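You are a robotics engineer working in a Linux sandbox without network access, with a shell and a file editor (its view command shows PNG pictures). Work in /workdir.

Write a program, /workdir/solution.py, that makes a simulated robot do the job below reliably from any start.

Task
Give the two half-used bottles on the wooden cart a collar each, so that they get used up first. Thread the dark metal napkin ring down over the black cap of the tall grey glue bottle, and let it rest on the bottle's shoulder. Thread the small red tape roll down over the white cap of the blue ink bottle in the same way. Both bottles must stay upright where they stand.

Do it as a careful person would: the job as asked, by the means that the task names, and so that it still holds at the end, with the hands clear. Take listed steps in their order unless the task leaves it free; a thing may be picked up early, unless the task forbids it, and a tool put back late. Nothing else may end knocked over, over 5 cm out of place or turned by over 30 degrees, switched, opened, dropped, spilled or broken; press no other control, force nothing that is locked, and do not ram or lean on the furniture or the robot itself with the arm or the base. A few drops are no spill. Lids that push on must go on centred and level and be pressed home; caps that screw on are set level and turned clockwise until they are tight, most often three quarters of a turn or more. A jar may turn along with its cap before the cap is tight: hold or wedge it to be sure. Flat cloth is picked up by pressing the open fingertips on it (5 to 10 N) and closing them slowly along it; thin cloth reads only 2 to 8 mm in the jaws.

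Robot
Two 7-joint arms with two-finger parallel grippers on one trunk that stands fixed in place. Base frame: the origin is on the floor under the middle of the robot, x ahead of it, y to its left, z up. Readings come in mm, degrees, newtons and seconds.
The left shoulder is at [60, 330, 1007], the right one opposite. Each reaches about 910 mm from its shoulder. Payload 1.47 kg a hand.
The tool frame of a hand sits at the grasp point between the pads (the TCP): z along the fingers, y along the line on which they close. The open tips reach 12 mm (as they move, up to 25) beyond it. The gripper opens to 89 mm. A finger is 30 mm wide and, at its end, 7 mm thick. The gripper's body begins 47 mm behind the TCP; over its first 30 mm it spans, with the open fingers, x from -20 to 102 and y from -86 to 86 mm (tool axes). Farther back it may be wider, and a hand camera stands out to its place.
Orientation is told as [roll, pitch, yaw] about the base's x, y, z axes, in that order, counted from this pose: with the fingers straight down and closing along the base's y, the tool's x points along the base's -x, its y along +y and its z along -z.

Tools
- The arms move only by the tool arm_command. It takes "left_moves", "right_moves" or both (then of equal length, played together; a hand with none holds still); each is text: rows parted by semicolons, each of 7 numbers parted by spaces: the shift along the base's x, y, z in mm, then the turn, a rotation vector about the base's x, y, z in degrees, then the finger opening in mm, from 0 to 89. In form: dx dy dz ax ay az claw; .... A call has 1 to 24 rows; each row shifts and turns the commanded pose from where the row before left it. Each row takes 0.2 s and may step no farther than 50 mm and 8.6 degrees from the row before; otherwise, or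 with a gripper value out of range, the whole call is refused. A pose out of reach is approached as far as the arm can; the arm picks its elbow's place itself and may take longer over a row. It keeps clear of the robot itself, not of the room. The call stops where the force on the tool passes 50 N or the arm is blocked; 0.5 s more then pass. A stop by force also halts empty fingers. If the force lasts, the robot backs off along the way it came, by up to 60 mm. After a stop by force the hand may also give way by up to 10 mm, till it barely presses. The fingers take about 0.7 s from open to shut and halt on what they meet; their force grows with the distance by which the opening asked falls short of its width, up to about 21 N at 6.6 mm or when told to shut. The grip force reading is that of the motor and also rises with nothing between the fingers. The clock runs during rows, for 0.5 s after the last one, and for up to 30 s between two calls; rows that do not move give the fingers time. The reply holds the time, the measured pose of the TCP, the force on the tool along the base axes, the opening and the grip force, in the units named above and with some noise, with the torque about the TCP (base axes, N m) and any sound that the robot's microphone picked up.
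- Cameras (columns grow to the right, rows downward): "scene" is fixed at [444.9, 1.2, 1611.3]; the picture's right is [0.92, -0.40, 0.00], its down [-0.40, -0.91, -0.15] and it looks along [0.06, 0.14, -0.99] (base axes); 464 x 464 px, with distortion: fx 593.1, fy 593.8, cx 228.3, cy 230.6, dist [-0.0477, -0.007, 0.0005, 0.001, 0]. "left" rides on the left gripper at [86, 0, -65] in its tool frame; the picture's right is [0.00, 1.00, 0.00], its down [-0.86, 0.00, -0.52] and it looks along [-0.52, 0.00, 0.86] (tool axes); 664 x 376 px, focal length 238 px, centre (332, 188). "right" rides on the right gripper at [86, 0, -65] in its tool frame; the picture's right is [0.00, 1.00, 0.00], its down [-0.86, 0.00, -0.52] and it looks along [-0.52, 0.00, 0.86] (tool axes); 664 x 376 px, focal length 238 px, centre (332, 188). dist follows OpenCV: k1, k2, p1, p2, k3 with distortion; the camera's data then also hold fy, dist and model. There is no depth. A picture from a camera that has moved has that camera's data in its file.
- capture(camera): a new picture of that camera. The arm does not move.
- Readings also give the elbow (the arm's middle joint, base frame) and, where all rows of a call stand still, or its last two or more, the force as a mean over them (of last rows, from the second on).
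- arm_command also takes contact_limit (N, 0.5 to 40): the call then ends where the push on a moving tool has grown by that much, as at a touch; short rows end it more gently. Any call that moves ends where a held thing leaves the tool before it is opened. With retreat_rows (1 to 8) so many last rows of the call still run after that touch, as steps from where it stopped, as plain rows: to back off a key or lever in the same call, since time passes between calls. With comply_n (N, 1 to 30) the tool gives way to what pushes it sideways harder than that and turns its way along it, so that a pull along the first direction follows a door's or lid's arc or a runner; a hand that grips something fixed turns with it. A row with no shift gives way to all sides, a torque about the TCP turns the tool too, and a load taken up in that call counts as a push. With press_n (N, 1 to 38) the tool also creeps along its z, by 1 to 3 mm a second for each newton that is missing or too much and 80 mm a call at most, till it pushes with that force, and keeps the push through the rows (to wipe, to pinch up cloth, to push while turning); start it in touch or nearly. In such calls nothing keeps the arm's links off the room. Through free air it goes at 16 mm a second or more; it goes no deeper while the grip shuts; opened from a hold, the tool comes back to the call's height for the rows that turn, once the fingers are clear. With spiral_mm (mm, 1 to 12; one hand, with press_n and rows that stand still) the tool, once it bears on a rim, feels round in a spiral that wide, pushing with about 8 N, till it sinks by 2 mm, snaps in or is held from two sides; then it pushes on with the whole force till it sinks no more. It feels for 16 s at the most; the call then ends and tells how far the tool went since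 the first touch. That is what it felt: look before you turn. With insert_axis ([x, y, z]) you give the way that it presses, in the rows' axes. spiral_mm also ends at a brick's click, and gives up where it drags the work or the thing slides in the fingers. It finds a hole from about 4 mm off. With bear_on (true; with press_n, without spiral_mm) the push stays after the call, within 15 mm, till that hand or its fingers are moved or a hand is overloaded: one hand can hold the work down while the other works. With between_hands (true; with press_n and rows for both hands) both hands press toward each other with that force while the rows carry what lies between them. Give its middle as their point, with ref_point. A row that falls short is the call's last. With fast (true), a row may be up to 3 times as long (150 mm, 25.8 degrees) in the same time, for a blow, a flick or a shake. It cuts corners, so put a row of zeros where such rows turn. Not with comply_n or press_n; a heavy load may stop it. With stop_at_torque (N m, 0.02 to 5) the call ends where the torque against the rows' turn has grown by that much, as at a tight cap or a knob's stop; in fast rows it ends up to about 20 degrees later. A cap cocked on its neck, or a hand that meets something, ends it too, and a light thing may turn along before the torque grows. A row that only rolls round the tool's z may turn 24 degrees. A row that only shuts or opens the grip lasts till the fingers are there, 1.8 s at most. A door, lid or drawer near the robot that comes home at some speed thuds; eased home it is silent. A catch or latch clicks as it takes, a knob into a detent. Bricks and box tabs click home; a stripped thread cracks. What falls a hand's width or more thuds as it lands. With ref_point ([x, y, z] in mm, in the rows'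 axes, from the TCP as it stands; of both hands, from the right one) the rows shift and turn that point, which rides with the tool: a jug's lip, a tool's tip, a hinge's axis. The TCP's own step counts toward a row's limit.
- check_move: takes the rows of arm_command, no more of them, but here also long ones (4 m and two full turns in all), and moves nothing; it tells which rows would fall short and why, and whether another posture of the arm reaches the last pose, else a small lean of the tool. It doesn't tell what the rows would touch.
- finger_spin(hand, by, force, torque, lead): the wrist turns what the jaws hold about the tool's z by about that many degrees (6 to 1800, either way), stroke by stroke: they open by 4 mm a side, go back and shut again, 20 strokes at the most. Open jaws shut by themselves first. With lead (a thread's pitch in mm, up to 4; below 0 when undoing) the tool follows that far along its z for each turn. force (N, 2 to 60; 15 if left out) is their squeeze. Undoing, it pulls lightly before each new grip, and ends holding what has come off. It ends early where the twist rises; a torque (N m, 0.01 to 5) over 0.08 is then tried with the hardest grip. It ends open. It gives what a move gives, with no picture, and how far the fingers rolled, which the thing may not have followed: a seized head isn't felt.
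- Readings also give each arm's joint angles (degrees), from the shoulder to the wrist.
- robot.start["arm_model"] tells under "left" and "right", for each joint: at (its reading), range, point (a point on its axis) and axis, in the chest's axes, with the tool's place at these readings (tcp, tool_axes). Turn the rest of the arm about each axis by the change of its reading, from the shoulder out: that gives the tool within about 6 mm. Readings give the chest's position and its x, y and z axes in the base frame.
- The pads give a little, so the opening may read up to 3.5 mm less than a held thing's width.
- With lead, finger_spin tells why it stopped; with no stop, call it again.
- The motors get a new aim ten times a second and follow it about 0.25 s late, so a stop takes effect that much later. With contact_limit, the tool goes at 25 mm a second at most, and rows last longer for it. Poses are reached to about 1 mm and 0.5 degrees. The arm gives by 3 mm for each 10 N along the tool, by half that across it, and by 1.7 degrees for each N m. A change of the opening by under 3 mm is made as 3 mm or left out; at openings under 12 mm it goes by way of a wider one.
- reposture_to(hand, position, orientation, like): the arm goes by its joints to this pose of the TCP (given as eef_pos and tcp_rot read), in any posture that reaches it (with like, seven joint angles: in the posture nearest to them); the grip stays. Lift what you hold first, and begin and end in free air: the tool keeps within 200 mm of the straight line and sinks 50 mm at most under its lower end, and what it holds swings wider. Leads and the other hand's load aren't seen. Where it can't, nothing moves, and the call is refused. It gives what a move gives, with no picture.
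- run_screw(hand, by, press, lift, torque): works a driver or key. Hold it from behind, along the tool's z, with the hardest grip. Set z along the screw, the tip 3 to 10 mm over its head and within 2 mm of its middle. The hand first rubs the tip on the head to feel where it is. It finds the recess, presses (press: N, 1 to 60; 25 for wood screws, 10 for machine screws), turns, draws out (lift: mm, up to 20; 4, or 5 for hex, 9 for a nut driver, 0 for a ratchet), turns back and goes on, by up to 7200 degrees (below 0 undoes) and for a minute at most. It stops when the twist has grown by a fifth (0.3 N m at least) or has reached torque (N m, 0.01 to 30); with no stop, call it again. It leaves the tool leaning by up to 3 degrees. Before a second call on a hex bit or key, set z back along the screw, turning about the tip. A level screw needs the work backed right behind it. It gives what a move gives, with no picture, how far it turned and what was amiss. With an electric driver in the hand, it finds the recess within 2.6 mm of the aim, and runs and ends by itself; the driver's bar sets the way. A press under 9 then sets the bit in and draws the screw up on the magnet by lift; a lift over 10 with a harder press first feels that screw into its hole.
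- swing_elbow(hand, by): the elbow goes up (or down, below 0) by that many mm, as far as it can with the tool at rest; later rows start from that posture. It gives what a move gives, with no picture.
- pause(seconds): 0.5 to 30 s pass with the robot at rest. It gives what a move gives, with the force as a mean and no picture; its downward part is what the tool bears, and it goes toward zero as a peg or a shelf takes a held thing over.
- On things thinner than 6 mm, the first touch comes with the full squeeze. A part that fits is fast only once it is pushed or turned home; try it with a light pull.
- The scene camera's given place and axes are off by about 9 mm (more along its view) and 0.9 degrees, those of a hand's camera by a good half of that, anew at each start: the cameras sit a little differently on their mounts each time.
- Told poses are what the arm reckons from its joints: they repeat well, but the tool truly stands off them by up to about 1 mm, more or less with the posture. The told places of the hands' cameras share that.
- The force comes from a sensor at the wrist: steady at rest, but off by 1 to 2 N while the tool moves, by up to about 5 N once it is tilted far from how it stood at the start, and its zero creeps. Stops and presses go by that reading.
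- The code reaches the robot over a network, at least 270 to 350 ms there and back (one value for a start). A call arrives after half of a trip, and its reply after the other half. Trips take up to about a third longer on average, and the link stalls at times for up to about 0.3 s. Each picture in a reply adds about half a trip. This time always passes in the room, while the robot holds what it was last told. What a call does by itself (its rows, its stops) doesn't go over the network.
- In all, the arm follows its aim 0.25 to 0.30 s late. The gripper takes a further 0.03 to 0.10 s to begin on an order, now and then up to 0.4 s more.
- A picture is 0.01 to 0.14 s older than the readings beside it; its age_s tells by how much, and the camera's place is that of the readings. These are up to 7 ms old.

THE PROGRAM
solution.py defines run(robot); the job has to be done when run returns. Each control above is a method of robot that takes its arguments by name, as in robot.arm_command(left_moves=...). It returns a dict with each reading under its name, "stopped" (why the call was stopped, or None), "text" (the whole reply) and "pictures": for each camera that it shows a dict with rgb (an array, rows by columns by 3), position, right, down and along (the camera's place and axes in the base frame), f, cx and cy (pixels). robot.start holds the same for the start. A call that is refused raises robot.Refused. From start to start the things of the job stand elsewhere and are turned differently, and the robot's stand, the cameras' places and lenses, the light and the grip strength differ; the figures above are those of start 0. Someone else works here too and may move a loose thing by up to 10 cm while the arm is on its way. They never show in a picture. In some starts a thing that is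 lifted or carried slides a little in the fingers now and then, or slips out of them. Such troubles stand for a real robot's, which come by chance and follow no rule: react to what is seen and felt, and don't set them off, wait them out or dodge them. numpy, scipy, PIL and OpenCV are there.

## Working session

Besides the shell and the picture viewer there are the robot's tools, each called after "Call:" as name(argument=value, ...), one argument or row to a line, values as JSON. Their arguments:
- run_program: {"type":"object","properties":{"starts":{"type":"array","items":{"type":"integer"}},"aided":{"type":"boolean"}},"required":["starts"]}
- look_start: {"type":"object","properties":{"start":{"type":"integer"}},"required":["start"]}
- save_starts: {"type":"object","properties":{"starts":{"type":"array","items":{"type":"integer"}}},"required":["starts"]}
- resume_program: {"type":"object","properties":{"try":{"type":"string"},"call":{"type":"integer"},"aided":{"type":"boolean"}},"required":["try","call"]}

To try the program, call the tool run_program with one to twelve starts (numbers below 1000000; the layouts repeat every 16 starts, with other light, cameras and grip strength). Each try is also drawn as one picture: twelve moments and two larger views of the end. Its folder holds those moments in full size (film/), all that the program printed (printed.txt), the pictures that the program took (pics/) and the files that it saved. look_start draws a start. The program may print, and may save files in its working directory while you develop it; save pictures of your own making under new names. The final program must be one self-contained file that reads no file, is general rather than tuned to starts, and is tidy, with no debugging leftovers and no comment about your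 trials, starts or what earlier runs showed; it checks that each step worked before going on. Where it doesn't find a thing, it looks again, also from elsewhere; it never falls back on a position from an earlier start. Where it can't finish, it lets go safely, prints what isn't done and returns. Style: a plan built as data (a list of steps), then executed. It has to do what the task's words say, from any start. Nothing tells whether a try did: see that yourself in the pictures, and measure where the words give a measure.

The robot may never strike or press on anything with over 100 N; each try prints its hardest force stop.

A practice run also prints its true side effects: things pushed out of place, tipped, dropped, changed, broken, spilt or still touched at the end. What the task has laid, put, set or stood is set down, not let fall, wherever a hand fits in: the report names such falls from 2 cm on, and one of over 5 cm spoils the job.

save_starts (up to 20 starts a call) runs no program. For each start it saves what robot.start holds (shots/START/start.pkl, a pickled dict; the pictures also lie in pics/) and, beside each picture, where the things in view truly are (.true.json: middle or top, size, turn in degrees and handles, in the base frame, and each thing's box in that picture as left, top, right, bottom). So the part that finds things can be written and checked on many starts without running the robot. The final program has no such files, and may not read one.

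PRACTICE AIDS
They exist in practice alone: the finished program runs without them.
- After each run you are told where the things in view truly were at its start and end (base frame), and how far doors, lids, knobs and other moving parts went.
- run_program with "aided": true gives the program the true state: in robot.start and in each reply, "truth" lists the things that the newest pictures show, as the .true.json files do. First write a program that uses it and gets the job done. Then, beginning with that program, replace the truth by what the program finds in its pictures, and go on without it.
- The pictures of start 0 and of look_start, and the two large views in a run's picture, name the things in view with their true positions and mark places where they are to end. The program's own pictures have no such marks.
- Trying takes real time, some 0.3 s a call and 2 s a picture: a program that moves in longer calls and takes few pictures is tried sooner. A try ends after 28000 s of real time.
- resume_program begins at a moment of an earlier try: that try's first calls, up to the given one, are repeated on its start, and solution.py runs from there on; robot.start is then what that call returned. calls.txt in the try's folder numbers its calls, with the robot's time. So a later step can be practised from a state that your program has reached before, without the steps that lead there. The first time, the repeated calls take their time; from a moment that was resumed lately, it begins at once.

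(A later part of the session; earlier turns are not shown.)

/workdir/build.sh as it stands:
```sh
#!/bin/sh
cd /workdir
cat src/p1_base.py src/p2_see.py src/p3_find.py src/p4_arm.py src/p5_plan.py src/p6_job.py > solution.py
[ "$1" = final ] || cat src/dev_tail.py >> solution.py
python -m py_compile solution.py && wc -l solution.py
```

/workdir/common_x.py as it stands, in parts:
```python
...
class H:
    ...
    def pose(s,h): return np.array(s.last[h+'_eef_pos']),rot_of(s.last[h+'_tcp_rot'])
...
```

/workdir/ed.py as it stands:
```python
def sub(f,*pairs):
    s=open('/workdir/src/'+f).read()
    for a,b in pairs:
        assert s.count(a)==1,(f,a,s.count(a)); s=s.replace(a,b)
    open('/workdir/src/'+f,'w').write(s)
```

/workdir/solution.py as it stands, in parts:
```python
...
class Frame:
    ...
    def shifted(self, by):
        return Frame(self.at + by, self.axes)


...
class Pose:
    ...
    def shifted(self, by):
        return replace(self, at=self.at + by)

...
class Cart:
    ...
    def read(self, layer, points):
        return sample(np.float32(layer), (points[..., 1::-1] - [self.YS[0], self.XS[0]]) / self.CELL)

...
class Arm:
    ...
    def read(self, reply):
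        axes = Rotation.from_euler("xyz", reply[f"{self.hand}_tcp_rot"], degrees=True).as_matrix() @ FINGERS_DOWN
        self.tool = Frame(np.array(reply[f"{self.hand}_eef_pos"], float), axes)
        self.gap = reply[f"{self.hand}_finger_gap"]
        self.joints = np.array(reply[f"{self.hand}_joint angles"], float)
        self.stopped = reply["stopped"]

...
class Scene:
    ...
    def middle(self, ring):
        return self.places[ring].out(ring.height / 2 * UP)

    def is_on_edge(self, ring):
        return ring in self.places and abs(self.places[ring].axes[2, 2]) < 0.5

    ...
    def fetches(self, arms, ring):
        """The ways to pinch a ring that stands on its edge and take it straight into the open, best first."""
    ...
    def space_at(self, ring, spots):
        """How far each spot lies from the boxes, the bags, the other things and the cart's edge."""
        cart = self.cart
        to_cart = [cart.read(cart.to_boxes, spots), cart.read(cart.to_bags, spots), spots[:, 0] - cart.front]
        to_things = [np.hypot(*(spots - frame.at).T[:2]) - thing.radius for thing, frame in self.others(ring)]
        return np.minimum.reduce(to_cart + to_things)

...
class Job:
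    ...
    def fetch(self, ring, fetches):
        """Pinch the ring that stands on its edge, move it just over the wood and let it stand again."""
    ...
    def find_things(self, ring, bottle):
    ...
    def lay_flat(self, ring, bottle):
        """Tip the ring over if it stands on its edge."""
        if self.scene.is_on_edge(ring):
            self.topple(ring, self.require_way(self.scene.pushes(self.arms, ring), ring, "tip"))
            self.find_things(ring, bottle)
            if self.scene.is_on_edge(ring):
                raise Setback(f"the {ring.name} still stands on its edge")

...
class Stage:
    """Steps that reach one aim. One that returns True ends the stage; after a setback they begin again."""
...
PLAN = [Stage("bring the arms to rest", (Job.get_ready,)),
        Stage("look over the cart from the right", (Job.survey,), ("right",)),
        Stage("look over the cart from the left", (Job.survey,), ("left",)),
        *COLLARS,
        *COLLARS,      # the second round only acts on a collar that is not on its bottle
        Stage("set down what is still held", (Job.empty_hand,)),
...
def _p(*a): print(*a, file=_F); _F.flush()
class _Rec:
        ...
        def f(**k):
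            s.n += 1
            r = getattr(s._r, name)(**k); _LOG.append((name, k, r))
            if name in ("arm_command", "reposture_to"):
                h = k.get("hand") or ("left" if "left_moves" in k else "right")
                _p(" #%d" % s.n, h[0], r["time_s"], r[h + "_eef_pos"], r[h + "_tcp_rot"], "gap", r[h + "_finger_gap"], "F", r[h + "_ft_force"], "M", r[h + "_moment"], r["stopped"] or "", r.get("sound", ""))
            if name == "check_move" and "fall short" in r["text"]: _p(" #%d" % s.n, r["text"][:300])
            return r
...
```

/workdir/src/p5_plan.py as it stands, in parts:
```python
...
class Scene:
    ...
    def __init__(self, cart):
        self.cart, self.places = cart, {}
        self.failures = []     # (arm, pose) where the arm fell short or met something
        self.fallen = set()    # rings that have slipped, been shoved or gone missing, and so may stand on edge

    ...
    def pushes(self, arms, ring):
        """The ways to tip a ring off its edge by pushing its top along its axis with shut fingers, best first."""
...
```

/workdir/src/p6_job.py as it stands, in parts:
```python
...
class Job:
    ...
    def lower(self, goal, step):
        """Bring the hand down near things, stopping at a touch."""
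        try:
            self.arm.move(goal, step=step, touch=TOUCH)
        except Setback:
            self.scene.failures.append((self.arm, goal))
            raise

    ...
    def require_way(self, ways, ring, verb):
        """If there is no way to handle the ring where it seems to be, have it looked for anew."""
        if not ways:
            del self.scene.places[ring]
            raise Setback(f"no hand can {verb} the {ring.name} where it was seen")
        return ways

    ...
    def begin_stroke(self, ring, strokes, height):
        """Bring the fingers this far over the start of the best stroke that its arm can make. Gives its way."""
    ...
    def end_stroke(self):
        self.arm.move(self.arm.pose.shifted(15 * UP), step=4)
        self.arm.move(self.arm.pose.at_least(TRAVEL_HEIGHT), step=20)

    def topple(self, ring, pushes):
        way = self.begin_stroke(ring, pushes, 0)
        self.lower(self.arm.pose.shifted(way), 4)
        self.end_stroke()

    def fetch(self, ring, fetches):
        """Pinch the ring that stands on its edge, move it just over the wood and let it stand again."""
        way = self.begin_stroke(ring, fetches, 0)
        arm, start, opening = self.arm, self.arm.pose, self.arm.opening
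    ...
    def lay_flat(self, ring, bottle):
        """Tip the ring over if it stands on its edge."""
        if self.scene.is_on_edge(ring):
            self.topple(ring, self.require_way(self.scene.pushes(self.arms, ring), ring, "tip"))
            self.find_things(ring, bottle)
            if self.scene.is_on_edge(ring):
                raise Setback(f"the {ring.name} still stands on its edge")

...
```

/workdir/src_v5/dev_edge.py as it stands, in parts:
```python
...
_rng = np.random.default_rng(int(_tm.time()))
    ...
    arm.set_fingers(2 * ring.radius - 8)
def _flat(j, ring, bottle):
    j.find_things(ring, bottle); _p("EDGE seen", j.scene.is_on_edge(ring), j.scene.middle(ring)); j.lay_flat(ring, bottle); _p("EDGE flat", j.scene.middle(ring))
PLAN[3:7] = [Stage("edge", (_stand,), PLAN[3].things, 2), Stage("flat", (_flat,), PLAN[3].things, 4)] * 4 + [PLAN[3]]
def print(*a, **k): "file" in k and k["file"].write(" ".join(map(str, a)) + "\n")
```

```bash
cd /workdir && md5sum solution.py && ls runs | tail -3 && cat runs/036_start7006/printed.txt; grep -v "^ #" runs/036_start7006/trace.txt | tail -90 | cut -c1-230
```

```text
c1979e3d36f08e097c1c0d6b9f681898  solution.py
034_start7006
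035_start7006
036_start7006
thread the napkin ring onto the glue bottle: Impasse: the napkin ring is not seen from any side
thread the napkin ring onto the glue bottle: Setback: stopped in row 5 (right hand): the held thing left the tool; the commanded pose is now the measured one
the napkin ring has slipped out of the fingers
thread the napkin ring onto the glue bottle: Setback: stopped in row 10 (right hand): the held thing left the tool; the commanded pose is now the measured one
the napkin ring has slipped out of the fingers
reset_posture
reset_posture
  look 3 glue[737.15 -97.37 729.96] ink [708.19 186.26 729.64] tape[619.88  55.24 729.9 ] napk?-
  look 3 glue[737.32 -96.25 730.43] ink [708.22 187.61 729.23] tape[619.7   55.17 730.1 ] napk?-
  look 3 glue[737.02 -93.58 730.59] ink [710.37 189.57 730.1 ] tape[620.65  57.32 730.31] napk?-
  look 6 glue[739.75 -95.17 730.27] ink [711.67 189.3  729.78] tape[622.63  56.55 730.15] napk?-
  look 6 glue[739.4  -96.22 730.08] ink [710.94 189.12 729.74] tape[621.89  56.55 730.38] napk?-
  look 6 glue[740.39 -95.96 729.99] ink [710.44 189.03 729.65] tape[622.12  56.61 730.01] napk?-
look_around 
  look 7 glue[740.4 -95.9 730.1] ink [710.38 188.86 729.85] tape[622.13  56.57 730.07] napk?-
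  look 8 glue[740.43 -95.66 730.24] ink [711.28 188.84 729.79] tape[622.57  56.27 731.06] napk?-
  look 9 glue[740.43 -95.66 730.24] ink [711.79 190.12 729.68] tape[622.74  57.26 730.9 ] napk?-
  look 10 glue?[740.43 -95.66 730.24] ink [710.69 189.02 729.97] tape[621.78  56.66 730.17] napk?-
  look 11 glue[739.94 -94.52 731.4 ] ink ?[710.69 189.02 729.97] tape[622.15  55.69 730.35] napk?-
reset_posture
  look 12 glue[738.29 -95.9  730.15] ink [709.12 187.81 730.25] tape[620.06  56.29 731.11] napk?-
  look 13 glue[738.93 -97.73 730.56] ink ?[709.12 187.81 730.25] tape?[620.06  56.29 731.11] napk?-
  look 14 glue[741.31 -95.51 731.75] ink ?[709.12 187.81 730.25] tape[623.1   57.78 731.44] napk?-
  look 15 glue[741.19 -97.82 730.31] ink [712.45 183.98 729.9 ] tape[623.63  53.85 729.82] napk?-
SAY Impasse the napkin ring is not seen from any side
recover
pick_up tape roll 
reset_posture
  option left yaw 10 lean 8 room 87 strain 0.0 cant 0
  look 16 glue[739.23 -95.03 730.25] ink [710.74 188.34 729.86] tape[622.08  56.25 730.81] napk|[ 689.53 -163.97  747.9 ]
  look 17 glue[739.23 -95.03 730.25] ink ?[710.74 188.34 729.86] tape[622.01  56.48 730.43] napk|[ 689.53 -163.97  747.9 ]
  look 18 glue?[739.23 -95.03 730.25] ink ?[710.74 188.34 729.86] tape[622.    56.5  729.67] napk?|[ 689.53 -163.97  747.9 ]
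  look 19 glue?[739.23 -95.03 730.25] ink ?[710.74 188.34 729.86] napk?|[ 689.53 -163.97  747.9 ] hold [ 2.1  -0.01 26.48] lean 8.0 sup 0.88 foot [622.52  56.89 729.89]
  look 20 glue[739.23 -95.03 730.25] ink ?[710.74 188.34 729.86] napk?|[ 689.53 -163.97  747.9 ] hold [ 1.78  0.03 26.76] lean 7.4 sup 0.94 foot [623.06  56.5  743.46]
  option left yaw 10 lean 7 room 44 strain 0.1 cant 0
  look 21 glue?[739.23 -95.03 730.25] ink [711.59 189.64 729.48] napk?|[ 689.53 -163.97  747.9 ] hold [ 0.42  0.09 27.81] lean 7.0 sup 0.90 foot [712.18 188.78 846.96]
  look 22 glue?[739.23 -95.03 730.25] ink [712.19 189.51 729.32] napk?|[ 689.53 -163.97  747.9 ] hold [ 0.09  0.14 28.14] lean 6.9 sup 0.92 foot [712.49 189.84 832.48]
  creep touched True foot [712.84 189.85 803.25]
release
look_around 
  look 23 glue?[739.23 -95.03 730.25] ink [711.61 189.75 729.73] tape[711.29 189.46 804.3 ] napk?|[ 689.53 -163.97  747.9 ]
fetch napkin ring 
  option right yaw -98 lean -15 room 2 strain 0.0 cant 0
  look 24 glue[740.47 -96.29 731.34] ink ?[711.61 189.75 729.73] tape?[711.29 189.46 804.3 ] napk|[ 689.49 -163.51  748.33]
  look 25 glue[740.57 -96.94 730.28] ink ?[711.61 189.75 729.73] tape?[711.29 189.46 804.3 ] napk|[ 690.   -163.87  748.49]
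look_around 
  look 26 glue[739.76 -95.78 731.35] ink ?[711.61 189.75 729.73] tape?[711.29 189.46 804.3 ] napk|[ 653.29 -115.78  748.13]
topple napkin ring 
  option right yaw -9 lean 0 room 24 strain 0.0 cant 0
  look 27 glue[738.63 -97.6  729.84] ink ?[711.61 189.75 729.73] tape?[711.29 189.46 804.3 ] napk|[ 651.54 -117.2   747.93]
  look 28 glue?[738.63 -97.6  729.84] ink ?[711.61 189.75 729.73] tape?[711.29 189.46 804.3 ] napk|[ 652.68 -117.24  747.51]
look_around 
  look 29 glue[738.63 -97.6  729.84] ink [711.61 189.75 729.73] tape?[711.29 189.46 804.3 ] napk[656.69 -90.14 730.79]
pick_up napkin ring 
  option right yaw 0 lean 15 room 28 strain 0.0 cant 0
  look 30 glue[738.65 -96.99 730.1 ] ink [711.61 189.75 729.73] tape[711.29 189.46 804.3 ] napk[656.56 -89.92 731.06]
  look 31 glue[738.65 -96.99 730.1 ] ink ?[711.61 189.75 729.73] tape?[711.29 189.46 804.3 ] napk[657.84 -89.6  730.14]
  look 32 glue?[738.65 -96.99 730.1 ] ink ?[711.61 189.75 729.73] tape?[711.29 189.46 804.3 ] napk[658.46 -89.64 730.08]
  look 33 glue?[738.65 -96.99 730.1 ] ink ?[711.61 189.75 729.73] tape?[711.29 189.46 804.3 ] hold [ 4.56 -0.02 27.75] lean 15.3 sup 0.82 foot [658.33 -89.91 730.13]
  look 34 glue?[738.65 -96.99 730.1 ] ink ?[711.61 189.75 729.73] tape?[711.29 189.46 804.3 ] hold [ 4.25 -0.16 29.23] lean 17.5 sup 0.88 foot [659.31 -89.61 742.77]
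  option right yaw 0 lean 17 room 65 strain 0.2 cant 0
SAY Setback stopped in row 5 (right hand): the held thing left the tool; the commanded pose is now the measured one
recover
look_around 
  look 35 glue[738.55 -96.93 730.1 ] ink [711.61 189.75 729.73] tape?[711.29 189.46 804.3 ] napk[632.56 -58.85 731.39]
pick_up napkin ring 
  option right yaw 0 lean 15 room 41 strain 0.0 cant 0
  look 36 glue[737.88 -96.56 730.34] ink [709.77 185.9  730.02] tape[711.8  188.35 802.58] napk[632.59 -58.65 731.03]
  look 37 glue?[737.88 -96.56 730.34] ink ?[709.77 185.9  730.02] tape?[711.8  188.35 802.58] napk[633.53 -58.23 729.8 ]
  look 38 glue?[737.88 -96.56 730.34] ink ?[709.77 185.9  730.02] tape?[711.8  188.35 802.58] napk[634.15 -58.34 730.16]
  look 39 glue?[737.88 -96.56 730.34] ink ?[709.77 185.9  730.02] tape?[711.8  188.35 802.58] hold [ 5.13  0.15 27.16] lean 15.1 sup 0.81 foot [633.78 -58.65 730.43]
  look 40 glue?[737.88 -96.56 730.34] ink ?[709.77 185.9  730.02] tape?[711.8  188.35 802.58] hold [ 7.96  0.11 29.42] lean 14.8 sup 0.87 foot [631.92 -58.59 741.43]
  option right yaw 0 lean 15 room 56 strain 0.2 cant 0
SAY Setback stopped in row 10 (right hand): the held thing left the tool; the commanded pose is now the measured one
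recover
look_around 
  look 41 glue[738.75 -96.88 730.64] ink [709.77 185.9  730.02] tape?[711.8  188.35 802.58] napk[668.01 -72.74 731.5 ]
pick_up napkin ring 
  option right yaw 0 lean 15 room 26 strain 0.0 cant 0
  look 42 glue[738.95 -97.07 730.39] ink [709.77 185.9  730.02] tape[711.8  188.35 802.58] napk[668.05 -73.05 731.22]
  look 43 glue?[738.95 -97.07 730.39] ink ?[709.77 185.9  730.02] tape?[711.8  188.35 802.58] napk[669.43 -72.07 730.14]
  look 44 glue?[738.95 -97.07 730.39] ink ?[709.77 185.9  730.02] tape?[711.8  188.35 802.58] napk[669.71 -72.23 729.74]
  look 45 glue?[738.95 -97.07 730.39] ink ?[709.77 185.9  730.02] tape?[711.8  188.35 802.58] hold [ 3.68 -0.14 29.68] lean 17.2 sup 0.86 foot [671.18 -71.53 728.07]
  look 46 glue?[738.95 -97.07 730.39] ink ?[709.77 185.9  730.02] tape?[711.8  188.35 802.58] hold [ 4.47 -0.08 28.92] lean 17.4 sup 0.84 foot [670.11 -72.17 743.2 ]
  option right yaw 0 lean 17 room 64 strain 0.2 cant 0
  look 47 glue[739.82 -96.77 730.51] ink ?[709.77 185.9  730.02] tape?[711.8  188.35 802.58] hold [ 4.68  0.09 27.55] lean 15.2 sup 0.83 foot [738.13 -96.69 879.8 ]
  look 48 glue[740.19 -96.5  730.16] ink ?[709.77 185.9  730.02] tape?[711.8  188.35 802.58] hold [ 4.94  0.14 27.33] lean 15.2 sup 0.83 foot [739.1  -96.12 863.04]
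  creep touched True foot [740.   -96.52 827.64]
release
look_around 
  look 49 glue[739.74 -96.85 730.65] ink ?[709.77 185.9  730.02] tape?[711.8  188.35 802.58] napk[739.87 -96.77 827.58]
  look 50 glue[739.09 -96.61 730.77] ink [709.77 185.9  730.02] tape[711.06 188.56 803.73] napk[739.44 -96.97 827.52]
cpu 22
```

View /workdir/runs/036_start7006/film.png

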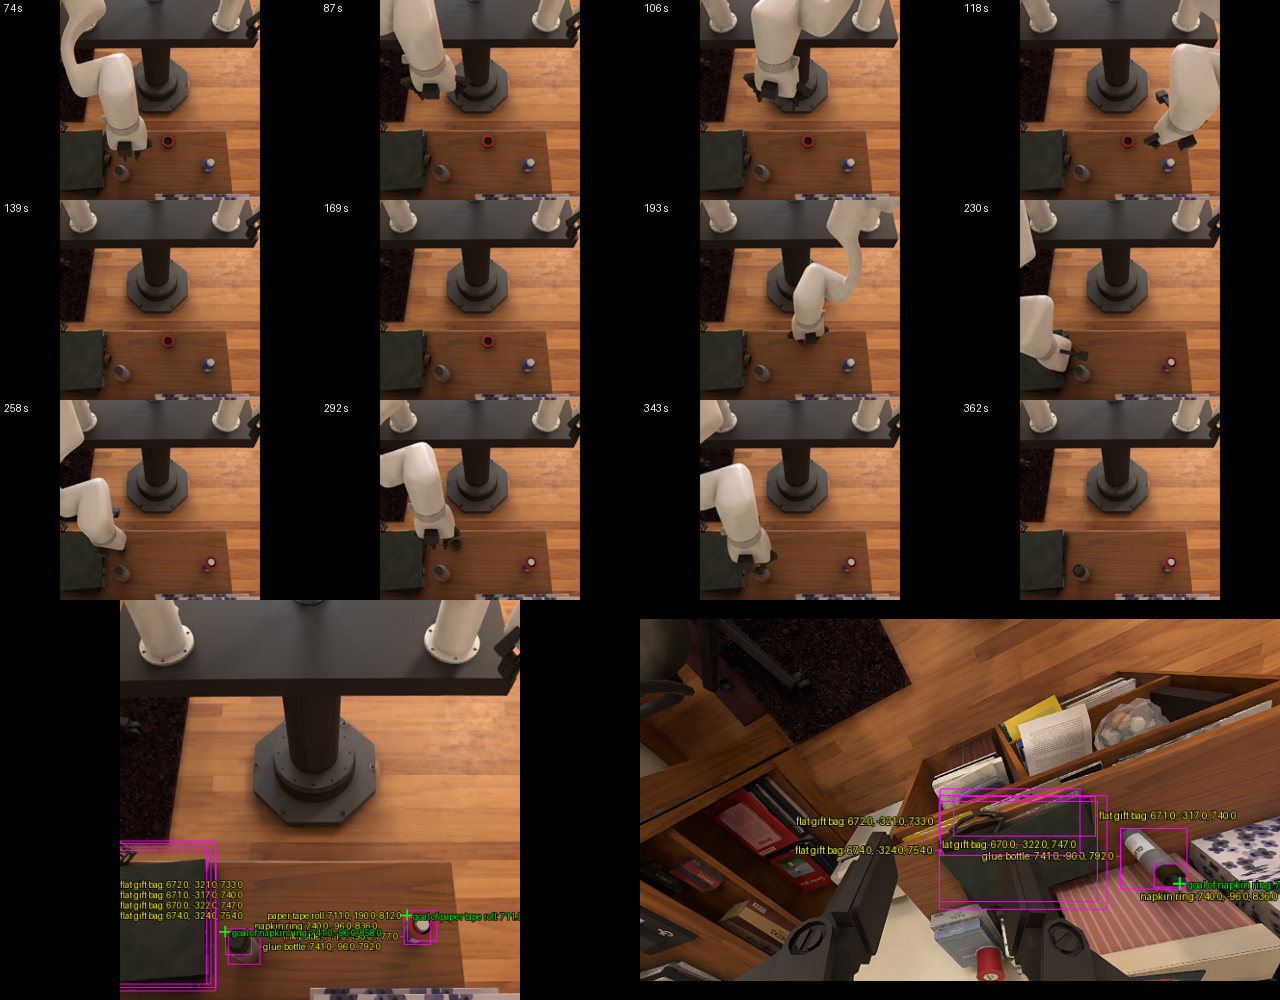

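```bash
cd /workdir && python - <<'E'
s=open('src/dev_edge.py').read()
i=s.index('def _flat')
s=s[:i]+'''def _flat(j, ring, bottle):
    j.find_things(ring, bottle); _p("EDGE seen", j.scene.is_on_edge(ring), j.scene.middle(ring))
    for _ in range(3):
        if not j.scene.is_on_edge(ring): break
        fs = j.scene.fetches(j.arms, ring)
        if not fs:
            m = j.scene.middle(ring); old = j.scene.pulls
            j.scene.pulls = lambda r, st, room, w: old(r, [s for s in st if s.start.pose.lean == _rng.choice([-45, -30, 0, 30, s.start.pose.lean])], room, lambda way: 0.3 * min(np.linalg.norm(way), 20) + 0.2 * min(j.scene.space_at(ring, m + way[None])[0], 60))
            fs = j.scene.fetches(j.arms, ring); del j.scene.pulls
        kinds = sorted({(f.opening, f.start.pose.lean) for f in fs})
        if not kinds: _p("EDGE no fetch"); break
        kind = kinds[_rng.integers(len(kinds))]; fs = [f for f in fs if (f.opening, f.start.pose.lean) == kind]
        want = j.scene.middle(ring) + fs[0].way
        j.fetch(ring, fs); j.find_things(ring, bottle)
        _p("EDGE fetched", kind, "want", want, "is", j.scene.middle(ring), j.scene.is_on_edge(ring))
    j.lay_flat(ring, bottle); _p("EDGE flat", j.scene.middle(ring))
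PLAN[3:7] = [Stage("edge", (_stand,), PLAN[3].things, 2), Stage("flat", (_flat,), PLAN[3].things, 3)] * 2 + PLAN[3:5]
def print(*a, **k): "file" in k and k["file"].write(" ".join(map(str, a)) + "\\n")
'''
open('src/dev_fetch.py','w').write(s)
E
./build.sh && cat src/dev_fetch.py >> solution.py && python -m py_compile solution.py
```

```text
1588 solution.py
```

Call:
run_program(
  starts=[1300,1304,1309,1311],
)

```text
start 1300: the program ran to its end; ended at 369 s after 177 calls; force stops 0; side effects: none; picture: runs/037_start1300/film.png
truly, at the start (base frame, mm): napkin ring middle [594.0, 86.0, 739.0], turned 28.0 degrees; glue bottle middle [532.0, 161.0, 792.0], turned 107.0 degrees; paper tape roll middle [516.0, -30.0, 737.0], turned -4.0 degrees; ink bottle middle [670.0, -130.0, 777.0], turned -130.0 degrees; small keepsake box lid middle [820.0, 100.0, 945.0], turned -90.0 degrees
truly, at the end (base frame, mm): napkin ring middle [531.0, 161.0, 836.0], turned -107.0 degrees; glue bottle middle [532.0, 161.0, 792.0], turned 107.0 degrees; paper tape roll middle [669.0, -129.0, 812.0], turned -3.0 degrees; ink bottle middle [670.0, -130.0, 777.0], turned -130.0 degrees; flat gift bag middle [574.0, -372.0, 754.0], turned -84.0 degrees; flat gift bag middle [570.0, -372.0, 747.0], turned -95.0 degrees; flat gift bag middle [571.0, -367.0, 740.0], turned -92.0 degrees; flat gift bag middle [572.0, -371.0, 733.0], turned -84.0 degrees; gift card middle [785.0, -240.0, 930.0], turned -100.0 degrees; card box lid middle [785.0, -195.0, 911.0], turned -90.0 degrees
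truly, parts that move: cart pull out tray slides from 0 (shut) to 260 (open) mm: 0 at the start, 0 to 0 on the way, 0 at the end

start 1304: the program ran to its end; ended at 839 s after 361 calls; force stops 0; side effects: ring tipped; picture: runs/037_start1304/film.png
truly, at the start (base frame, mm): napkin ring middle [654.0, -142.0, 739.0], turned -21.0 degrees; glue bottle middle [547.0, 41.0, 792.0], turned -178.0 degrees; paper tape roll middle [612.0, 42.0, 737.0], turned 143.0 degrees; ink bottle middle [694.0, 189.0, 777.0], turned 21.0 degrees; flat gift bag middle [624.0, -372.0, 754.0], turned -84.0 degrees; flat gift bag middle [620.0, -372.0, 747.0], turned -95.0 degrees; flat gift bag middle [621.0, -367.0, 740.0], turned -92.0 degrees; flat gift bag middle [622.0, -371.0, 733.0], turned -84.0 degrees; card box lid middle [835.0, -195.0, 911.0], turned -90.0 degrees; gift card middle [835.0, -240.0, 930.0], turned -100.0 degrees; envelope middle [652.0, -283.0, 661.0], turned -178.0 degrees; magazine middle [656.0, -281.0, 658.0], turned 178.0 degrees; magazine middle [651.0, -277.0, 653.0], turned -177.0 degrees; booklet middle [657.0, -282.0, 647.0], turned -178.0 degrees
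truly, at the end (base frame, mm): napkin ring middle [546.0, 40.0, 836.0], turned -73.0 degrees; glue bottle middle [547.0, 41.0, 792.0], turned -178.0 degrees; paper tape roll middle [694.0, 189.0, 812.0], turned -38.0 degrees; ink bottle middle [694.0, 189.0, 777.0], turned 21.0 degrees; flat gift bag middle [624.0, -372.0, 754.0], turned -84.0 degrees; flat gift bag middle [620.0, -372.0, 747.0], turned -95.0 degrees; flat gift bag middle [621.0, -367.0, 740.0], turned -92.0 degrees; flat gift bag middle [622.0, -371.0, 733.0], turned -84.0 degrees
truly, parts that move: cart pull out tray slides from 0 (shut) to 260 (open) mm: 0 at the start, 0 to 0 on the way, 0 at the end

start 1309: the program ran to its end; ended at 458 s after 212 calls; force stops 0; side effects: ring tipped; picture: runs/037_start1309/film.png
truly, at the start (base frame, mm): napkin ring middle [585.0, -160.0, 739.0], turned 78.0 degrees; glue bottle middle [661.0, -169.0, 792.0], turned 27.0 degrees; paper tape roll middle [572.0, -9.0, 737.0], turned 87.0 degrees; ink bottle middle [665.0, -6.0, 777.0], turned -111.0 degrees; flat gift bag middle [624.0, -372.0, 754.0], turned -84.0 degrees; flat gift bag middle [620.0, -372.0, 747.0], turned -95.0 degrees; flat gift bag middle [621.0, -367.0, 740.0], turned -92.0 degrees; flat gift bag middle [622.0, -371.0, 733.0], turned -84.0 degrees; gift card middle [835.0, -240.0, 930.0], turned -100.0 degrees; card box lid middle [835.0, -195.0, 911.0], turned -90.0 degrees; envelope middle [652.0, -283.0, 661.0], turned -178.0 degrees; magazine middle [656.0, -281.0, 658.0], turned 178.0 degrees; magazine middle [651.0, -277.0, 653.0], turned -177.0 degrees; booklet middle [657.0, -282.0, 647.0], turned -178.0 degrees; card box middle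 [835.0, -195.0, 828.0], turned -90.0 degrees; cart pull out tray middle [740.0, -230.0, 635.0], slid to 0.0 (shut 0.0, open 260.0)
truly, at the end (base frame, mm): napkin ring middle [661.0, -169.0, 836.0], turned -109.0 degrees; glue bottle middle [661.0, -169.0, 792.0], turned 27.0 degrees; paper tape roll middle [665.0, -6.0, 812.0], turned 87.0 degrees; ink bottle middle [665.0, -6.0, 777.0], turned -111.0 degrees; flat gift bag middle [624.0, -372.0, 754.0], turned -84.0 degrees; flat gift bag middle [620.0, -372.0, 747.0], turned -95.0 degrees; flat gift bag middle [621.0, -367.0, 740.0], turned -92.0 degrees; flat gift bag middle [622.0, -371.0, 733.0], turned -84.0 degrees
truly, parts that move: cart pull out tray slides from 0 (shut) to 260 (open) mm: 0 at the start, 0 to 0 on the way, 0 at the end

start 1311: the program ran to its end; ended at 188 s after 85 calls; force stops 0; side effects: none; picture: runs/037_start1311/film.png
truly, at the start (base frame, mm): napkin ring middle [617.0, -159.0, 739.0], turned 145.0 degrees; glue bottle middle [629.0, -88.0, 792.0], turned 0.0 degrees; paper tape roll middle [643.0, -13.0, 737.0], turned 89.0 degrees; ink bottle middle [527.0, 25.0, 777.0], turned 3.0 degrees; flat gift bag middle [574.0, -372.0, 754.0], turned -84.0 degrees; flat gift bag middle [570.0, -372.0, 747.0], turned -95.0 degrees; flat gift bag middle [571.0, -367.0, 740.0], turned -92.0 degrees; flat gift bag middle [572.0, -371.0, 733.0], turned -84.0 degrees; gift card middle [785.0, -240.0, 930.0], turned -100.0 degrees; card box lid middle [785.0, -195.0, 911.0], turned -90.0 degrees; envelope middle [602.0, -283.0, 661.0], turned -178.0 degrees; card box middle [785.0, -195.0, 828.0], turned -90.0 degrees; small keepsake box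 lid middle [820.0, 100.0, 945.0], turned -90.0 degrees; wrapped gift middle [820.0, -425.0, 807.0], turned -90.0 degrees; small keepsake box middle [820.0, 100.0, 907.0], turned -90.0 degrees; keepsake box lid middle [815.0, 100.0, 836.0], turned -90.0 degrees
truly, at the end (base frame, mm): napkin ring middle [629.0, -89.0, 836.0], turned 163.0 degrees; glue bottle middle [629.0, -88.0, 792.0], turned 0.0 degrees; paper tape roll middle [526.0, 24.0, 812.0], turned 89.0 degrees; ink bottle middle [527.0, 25.0, 777.0], turned 3.0 degrees; flat gift bag middle [574.0, -372.0, 754.0], turned -84.0 degrees; flat gift bag middle [570.0, -372.0, 747.0], turned -95.0 degrees; flat gift bag middle [571.0, -367.0, 740.0], turned -92.0 degrees; flat gift bag middle [572.0, -371.0, 733.0], turned -84.0 degrees; gift card middle [785.0, -240.0, 930.0], turned -100.0 degrees; card box lid middle [785.0, -195.0, 911.0], turned -90.0 degrees; envelope middle [602.0, -283.0, 661.0], turned -178.0 degrees
truly, parts that move: cart pull out tray slides from 0 (shut) to 260 (open) mm: 0 at the start, 0 to 0 on the way, 0 at the end
```

```bash
cd /workdir && for d in runs/037_*; do echo $d; grep "EDGE\|SAY\|no edge\|Error" $d/trace.txt | cut -c1-200; done
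```

```text
runs/037_start1300
SAY Setback stopped in row 7 (right hand): the held thing left the tool; the commanded pose is now the measured one
SAY Setback stopped in row 9 (right hand): the held thing left the tool; the commanded pose is now the measured one
EDGE seen False [571.29  41.74 739.95]
EDGE flat [571.29  41.74 739.95]
EDGE []
EDGE seen True [572.58  13.99 747.29]
EDGE fetched (49.9, -15) want [584.34  30.17 747.29] is [585.12  31.91 746.77] True
EDGE fetched (49.9, -30) want [605.12  31.91 746.77] is [605.22  30.13 747.2 ] True
EDGE fetched (49.9, 0) want [616.97  46.31 747.2 ] is [616.78  46.3  746.7 ] True
EDGE flat [629.97  59.92 739.01]
runs/037_start1304
SAY Setback things no longer stand as they did
EDGE []
EDGE seen True [695.44 -53.98 746.91]
EDGE fetched (49.9, 15) want [679.26 -65.74 746.91] is [679.82 -65.58 746.73] True
EDGE fetched (32.15, 0) want [673.63 -46.56 746.73] is [674.55 -45.56 747.27] True
EDGE fetched (32.15, -30) want [694.55 -45.56 747.27] is [694.69 -45.29 747.73] True
SAY Setback the napkin ring still stands on its edge
EDGE seen True [694.52 -44.86 747.55]
EDGE fetched (49.9, 15) want [678.34 -33.1  747.55] is [679.74 -33.91 746.52] True
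EDGE fetched (49.9, -15) want [679.74 -13.91 746.52] is [680.03 -12.71 747.46] True
EDGE fetched (49.9, 0) want [663.85 -24.47 747.46] is [663.91 -24.94 746.45] True
EDGE flat [652.8  -40.89 739.99]
SAY Setback stopped in row 8 (right hand): the held thing left the tool; the commanded pose is now the measured one
EDGE []
EDGE seen True [713.89 -44.68 747.44]
EDGE fetched (32.15, 15) want [690.38 -77.04 747.44] is [689.71 -74.69 747.64] True
EDGE fetched (49.9, 15) want [695.89 -55.67 747.64] is [695.73 -54.6  747.54] True
EDGE fetched (32.15, 15) want [683.97 -70.79 747.54] is [682.57 -70.78 748.1 ] True
SAY Setback the napkin ring still stands on its edge
EDGE seen True [684.36 -70.09 747.12]
EDGE fetched (49.9, 15) want [668.18 -81.84 747.12] is [668.15 -83.1  746.76] True
EDGE fetched (49.9, 0) want [661.97 -64.08 746.76] is [662.34 -64.33 746.9 ] True
EDGE fetched (32.15, -15) want [668.52 -45.31 746.9 ] is [668.06 -44.55 747.83] True
EDGE flat [655.25 -68.05 739.99]
SAY Setback things no longer stand as they did
runs/037_start1309
EDGE []
EDGE seen True [553.93 122.28 747.26]
EDGE fetched (32.15, -15) want [593.93 122.28 747.26] is [595.14 122.13 747.9 ] True
EDGE fetched (49.9, 30) want [601.32 141.15 747.9 ] is [601.38 141.96 747.67] True
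EDGE fetched (49.9, 0) want [621.38 141.96 747.67] is [621.16 140.83 747.37] True
EDGE flat [621.48 161.15 739.69]
EDGE []
EDGE seen True [678.16  53.46 747.96]
EDGE fetched (49.9, -45) want [678.16  93.46 747.96] is [677.62  93.58 747.57] True
EDGE fetched (49.9, 0) want [677.62 113.58 747.57] is [678.34 113.42 746.76] True
EDGE fetched (32.15, -15) want [678.34 133.42 746.76] is [677.06 135.21 747.52] True
EDGE flat [664.23 149.06 740.14]
runs/037_start1311
SAY Setback things no longer stand as they did
no edge pose
EDGE seen False [ 700.   -129.03  738.86]
EDGE flat [ 700.   -129.03  738.86]
no edge pose
EDGE seen False [ 700.   -129.03  738.86]
EDGE flat [ 700.   -129.03  738.86]
```

```bash
cd /workdir && grep -n -A14 "^topple" runs/037_start1304/trace.txt | cut -c1-210 | head -75
```

```text
108:topple napkin ring 
109-  option left yaw 59 lean 15 room 25 strain 0.0 cant -30
110- #93 l 215.2 [694.4, -45.3, 900.2] [0.1, 30.0, 149.7] gap 0.0 F [0.2, 0.4, 0.1] M [-0.02, 0.06, -0.04]  
111- #94 l 220.5 [702.8, -18.8, 899.9] [-30.1, -15.0, 59.2] gap 0.0 F [0.0, 0.3, 0.1] M [-0.02, 0.01, -0.04]  
112-  look 25 glue?[548.27  38.73 729.84] ink [693.64 187.4  730.27] tape[611.9   41.43 731.06] napk|[689.4  -52.33 747.63]
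113- #96 l 225.9 [702.5, -18.6, 823.4] [-30.1, -15.0, 59.2] gap 0.0 F [0.1, 0.6, 0.1] M [-0.03, 0.04, -0.05]  
114-  look 26 glue?[548.27  38.73 729.84] ink [693.64 187.4  730.27] tape[612.84  41.34 730.43] napk|[690.09 -52.54 747.3 ]
115- #98 l 230.0 [703.4, -18.3, 783.0] [-30.1, -15.0, 59.2] gap 0.0 F [0.0, 0.6, 0.3] M [-0.03, 0.02, -0.05]  
116- #99 l 232.9 [687.5, -45.4, 797.7] [-30.1, -15.0, 59.2] gap 0.0 F [-0.4, 0.2, -0.2] M [0.01, -0.06, -0.02]  
117- #100 l 234.7 [687.8, -45.6, 813.1] [-30.1, -15.0, 59.2] gap 0.0 F [-0.5, 0.5, 0.1] M [-0.03, -0.03, -0.05]  
118- #101 l 236.8 [687.1, -46.0, 900.5] [-30.1, -15.0, 59.2] gap 0.0 F [-0.1, 0.5, 0.1] M [-0.02, 0.0, -0.04]  
119-look_around 
120-  look 27 glue?[548.27  38.73 729.84] ink [693.69 186.59 730.45] tape[612.1   41.33 730.77] napk|[689.85 -52.64 747.55]
121-SAY Setback the napkin ring still stands on its edge
122-recover
--
176:topple napkin ring 
177- #146 r 349.0 [490.2, -211.7, 990.6] [0.0, 0.2, -135.6] gap 49.6 F [-0.7, 0.1, 0.3] M [-0.01, -0.09, 0.0]  
178- #147 r 353.3 [379.1, -330.2, 1051.9] [-0.2, -0.2, -25.2] gap 49.6 F [0.1, 0.2, 0.6] M [-0.02, 0.02, 0.0]  
179-  option left yaw 58 lean 0 room 32 strain 0.0 cant -15
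180- #149 l 355.4 [379.1, 330.4, 1049.9] [0.1, 0.0, 25.3] gap 0.0 F [0.2, 0.8, -0.6] M [-0.09, 0.04, -0.02]  
181- #150 l 359.1 [674.8, 4.2, 899.8] [-15.0, 0.0, 57.9] gap 0.0 F [0.6, 0.7, -0.1] M [-0.07, 0.1, -0.05]  
182-  look 37 glue[547.99  39.88 730.05] ink [693.64 186.78 730.13] tape[612.04  41.02 730.68] napk|[658.92 -32.14 746.43]
183- #152 l 364.1 [674.2, 6.0, 816.9] [-14.9, 0.0, 57.9] gap 0.0 F [0.1, 0.5, -0.1] M [-0.06, 0.03, -0.03]  
184-  look 38 glue?[547.99  39.88 730.05] ink ?[693.64 186.78 730.13] tape[611.97  41.24 730.49] napk|[658.63 -31.81 746.87]
185- #154 l 367.6 [674.5, 5.5, 776.9] [-15.0, 0.0, 57.9] gap 0.0 F [0.6, 0.8, 0.1] M [-0.09, 0.1, -0.05]  
186- #155 l 370.5 [658.9, -19.8, 791.5] [-15.0, 0.0, 57.9] gap 0.0 F [0.3, 1.0, -0.3] M [-0.13, 0.06, -0.05]  
187- #156 l 372.5 [658.6, -19.9, 806.6] [-15.0, -0.1, 57.9] gap 0.0 F [0.2, 0.9, -0.4] M [-0.11, 0.04, -0.04]  
188- #157 l 374.5 [658.4, -19.7, 899.7] [-15.0, -0.1, 57.9] gap 0.0 F [0.0, 0.8, -0.1] M [-0.1, 0.02, -0.05]  
189-look_around 
190-  look 39 glue[547.66  40.59 729.79] ink [693.64 186.78 730.13] tape[612.    41.86 730.28] napk[652.8  -40.89 730.92]
--
286:topple napkin ring 
287- #237 r 566.8 [379.4, -329.8, 1049.3] [-0.2, 0.1, -24.9] gap 31.6 F [-0.2, 0.0, 0.0] M [0.01, -0.03, 0.0]  
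288-  option left yaw 61 lean 0 room 29 strain 0.0 cant -30
289- #239 l 568.9 [379.8, 330.0, 1050.3] [-0.2, 0.1, 25.1] gap 0.0 F [0.0, 0.7, -0.2] M [-0.09, 0.01, -0.02]  
290- #240 l 572.6 [691.4, -40.6, 900.4] [-30.0, 0.2, 61.5] gap 0.0 F [1.0, 1.0, -0.2] M [-0.1, 0.14, -0.13]  
291-  look 60 glue?[548.3   39.01 730.26] ink [693.42 185.15 729.88] tape[612.15  41.58 730.93] napk|[678.61 -77.92 747.88]
292- #242 l 577.9 [692.8, -39.9, 820.5] [-30.1, 0.2, 61.5] gap 0.0 F [0.1, 0.7, 0.0] M [-0.07, 0.02, -0.07]  
293-  look 61 glue?[548.3   39.01 730.26] ink ?[693.42 185.15 729.88] tape[612.55  41.13 730.34] napk|[679.05 -78.31 747.47]
294- #244 l 581.3 [692.5, -39.9, 780.5] [-30.1, 0.2, 61.5] gap 0.0 F [0.6, 0.6, 0.1] M [-0.03, 0.11, -0.07]  
295- #245 l 584.2 [678.6, -66.8, 795.3] [-30.2, 0.2, 61.5] gap 0.0 F [0.3, 0.8, -0.3] M [-0.09, 0.03, -0.08]  
296- #246 l 586.2 [678.7, -66.5, 809.5] [-30.1, 0.2, 61.5] gap 0.0 F [0.1, 0.6, -0.5] M [-0.06, 0.0, -0.06]  
297- #247 l 588.2 [678.9, -66.6, 901.1] [-30.2, -0.3, 61.5] gap 0.0 F [-0.1, 0.8, -0.6] M [-0.09, -0.03, -0.06]  
298-look_around 
299-  look 62 glue?[548.3   39.01 730.26] ink ?[693.42 185.15 729.88] tape[612.59  41.57 730.68] napk|[679.81 -77.94 747.12]
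300-SAY Setback the napkin ring still stands on its edge
--
355:topple napkin ring 
356-  option left yaw 61 lean 0 room 29 strain 0.0 cant -15
357- #293 l 698.2 [662.6, -41.5, 900.0] [0.2, 15.0, 150.8] gap 0.0 F [0.4, 1.1, -0.7] M [-0.16, 0.06, -0.06]  
358- #294 l 702.5 [677.4, -14.0, 900.1] [-14.8, 0.1, 60.5] gap 0.0 F [0.3, 1.0, -0.5] M [-0.13, 0.05, -0.05]  
359-  look 72 glue[547.9   40.3  729.88] ink [693.63 187.06 730.  ] tape[611.88  41.5  730.43] napk|[663.8  -52.24 747.35]
360- #296 l 707.7 [678.2, -14.2, 818.4] [-14.8, 0.1, 60.5] gap 0.0 F [1.0, 0.8, 0.4] M [-0.08, 0.18, -0.07]  
361-  look 73 glue?[547.9   40.3  729.88] ink ?[693.63 187.06 730.  ] tape[612.21  41.17 730.48] napk|[664.02 -52.17 746.99]
362- #298 l 711.2 [678.1, -14.5, 778.4] [-14.8, 0.1, 60.5] gap 0.0 F [0.6, 0.8, -0.1] M [-0.09, 0.1, -0.05]  
363- #299 l 714.1 [662.8, -41.2, 792.0] [-14.8, 0.1, 60.6] gap 0.0 F [0.2, 0.7, -0.8] M [-0.1, 0.02, -0.05]  
364- #300 l 716.0 [662.8, -41.1, 807.8] [-15.1, 0.0, 60.5] gap 0.0 F [1.0, 1.0, -0.2] M [-0.13, 0.16, -0.08]  
365- #301 l 718.1 [662.7, -40.9, 900.2] [-15.1, 0.0, 60.6] gap 0.0 F [0.9, 1.0, -0.3] M [-0.13, 0.13, -0.07]  
366-look_around 
367-  look 74 glue[547.77  40.02 730.16] ink ?[693.63 187.06 730.  ] tape[611.9   41.38 730.4 ] napk[655.25 -68.05 730.92]
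368-EDGE flat [655.25 -68.05 739.99]
369-pick_up napkin ring 
```

```bash
cd /workdir && python - <<'E'
from ed import sub
sub('p6_job.py',
('''    def topple(self, ring, pushes):
        way = self.begin_stroke(ring, pushes, 0)
        self.lower(self.arm.pose.shifted(way), 4)
        self.end_stroke()
''','''    def topple(self, ring, pushes):
        """Push the ring off its edge. Gives the arm and the pose from which it pushed."""
        way = self.begin_stroke(ring, pushes, 0)
        start = self.arm.pose
        self.lower(start.shifted(way), 4)
        self.end_stroke()
        return self.arm, start
'''),
('''            self.topple(ring, self.require_way(self.scene.pushes(self.arms, ring), ring, "tip"))
            self.find_things(ring, bottle)
            if self.scene.is_on_edge(ring):
''','''            tried = self.topple(ring, self.require_way(self.scene.pushes(self.arms, ring), ring, "tip"))
            self.find_things(ring, bottle)
            if self.scene.is_on_edge(ring):
                self.scene.failures.append(tried)
'''))
sub('p5_plan.py',('# (arm, pose) where the arm fell short or met something','# (arm, pose) where the arm fell short, met something or pushed in vain'))
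E
./build.sh final; awk 'length>120' solution.py; python -m pyflakes solution.py 2>/dev/null; diff <(cat src_v5/p[1-6]*.py) solution.py | grep -c '^[<>]'; grep -n "open(\|imwrite\|pickle\|truth\|np.load\|np.save\|_p(" solution.py; md5sum solution.py; tail -8 solution.py
```

```text
1531 solution.py
105
287879bf425133f0111c91f64dc079d3  solution.py


def run(robot):
    job = Job(robot)
    reached = {stage.aim: carry_out(stage, job) for stage in PLAN}
    for aim in reached:
        if not reached[aim]:
            print(f"NOT DONE: {aim}")
```

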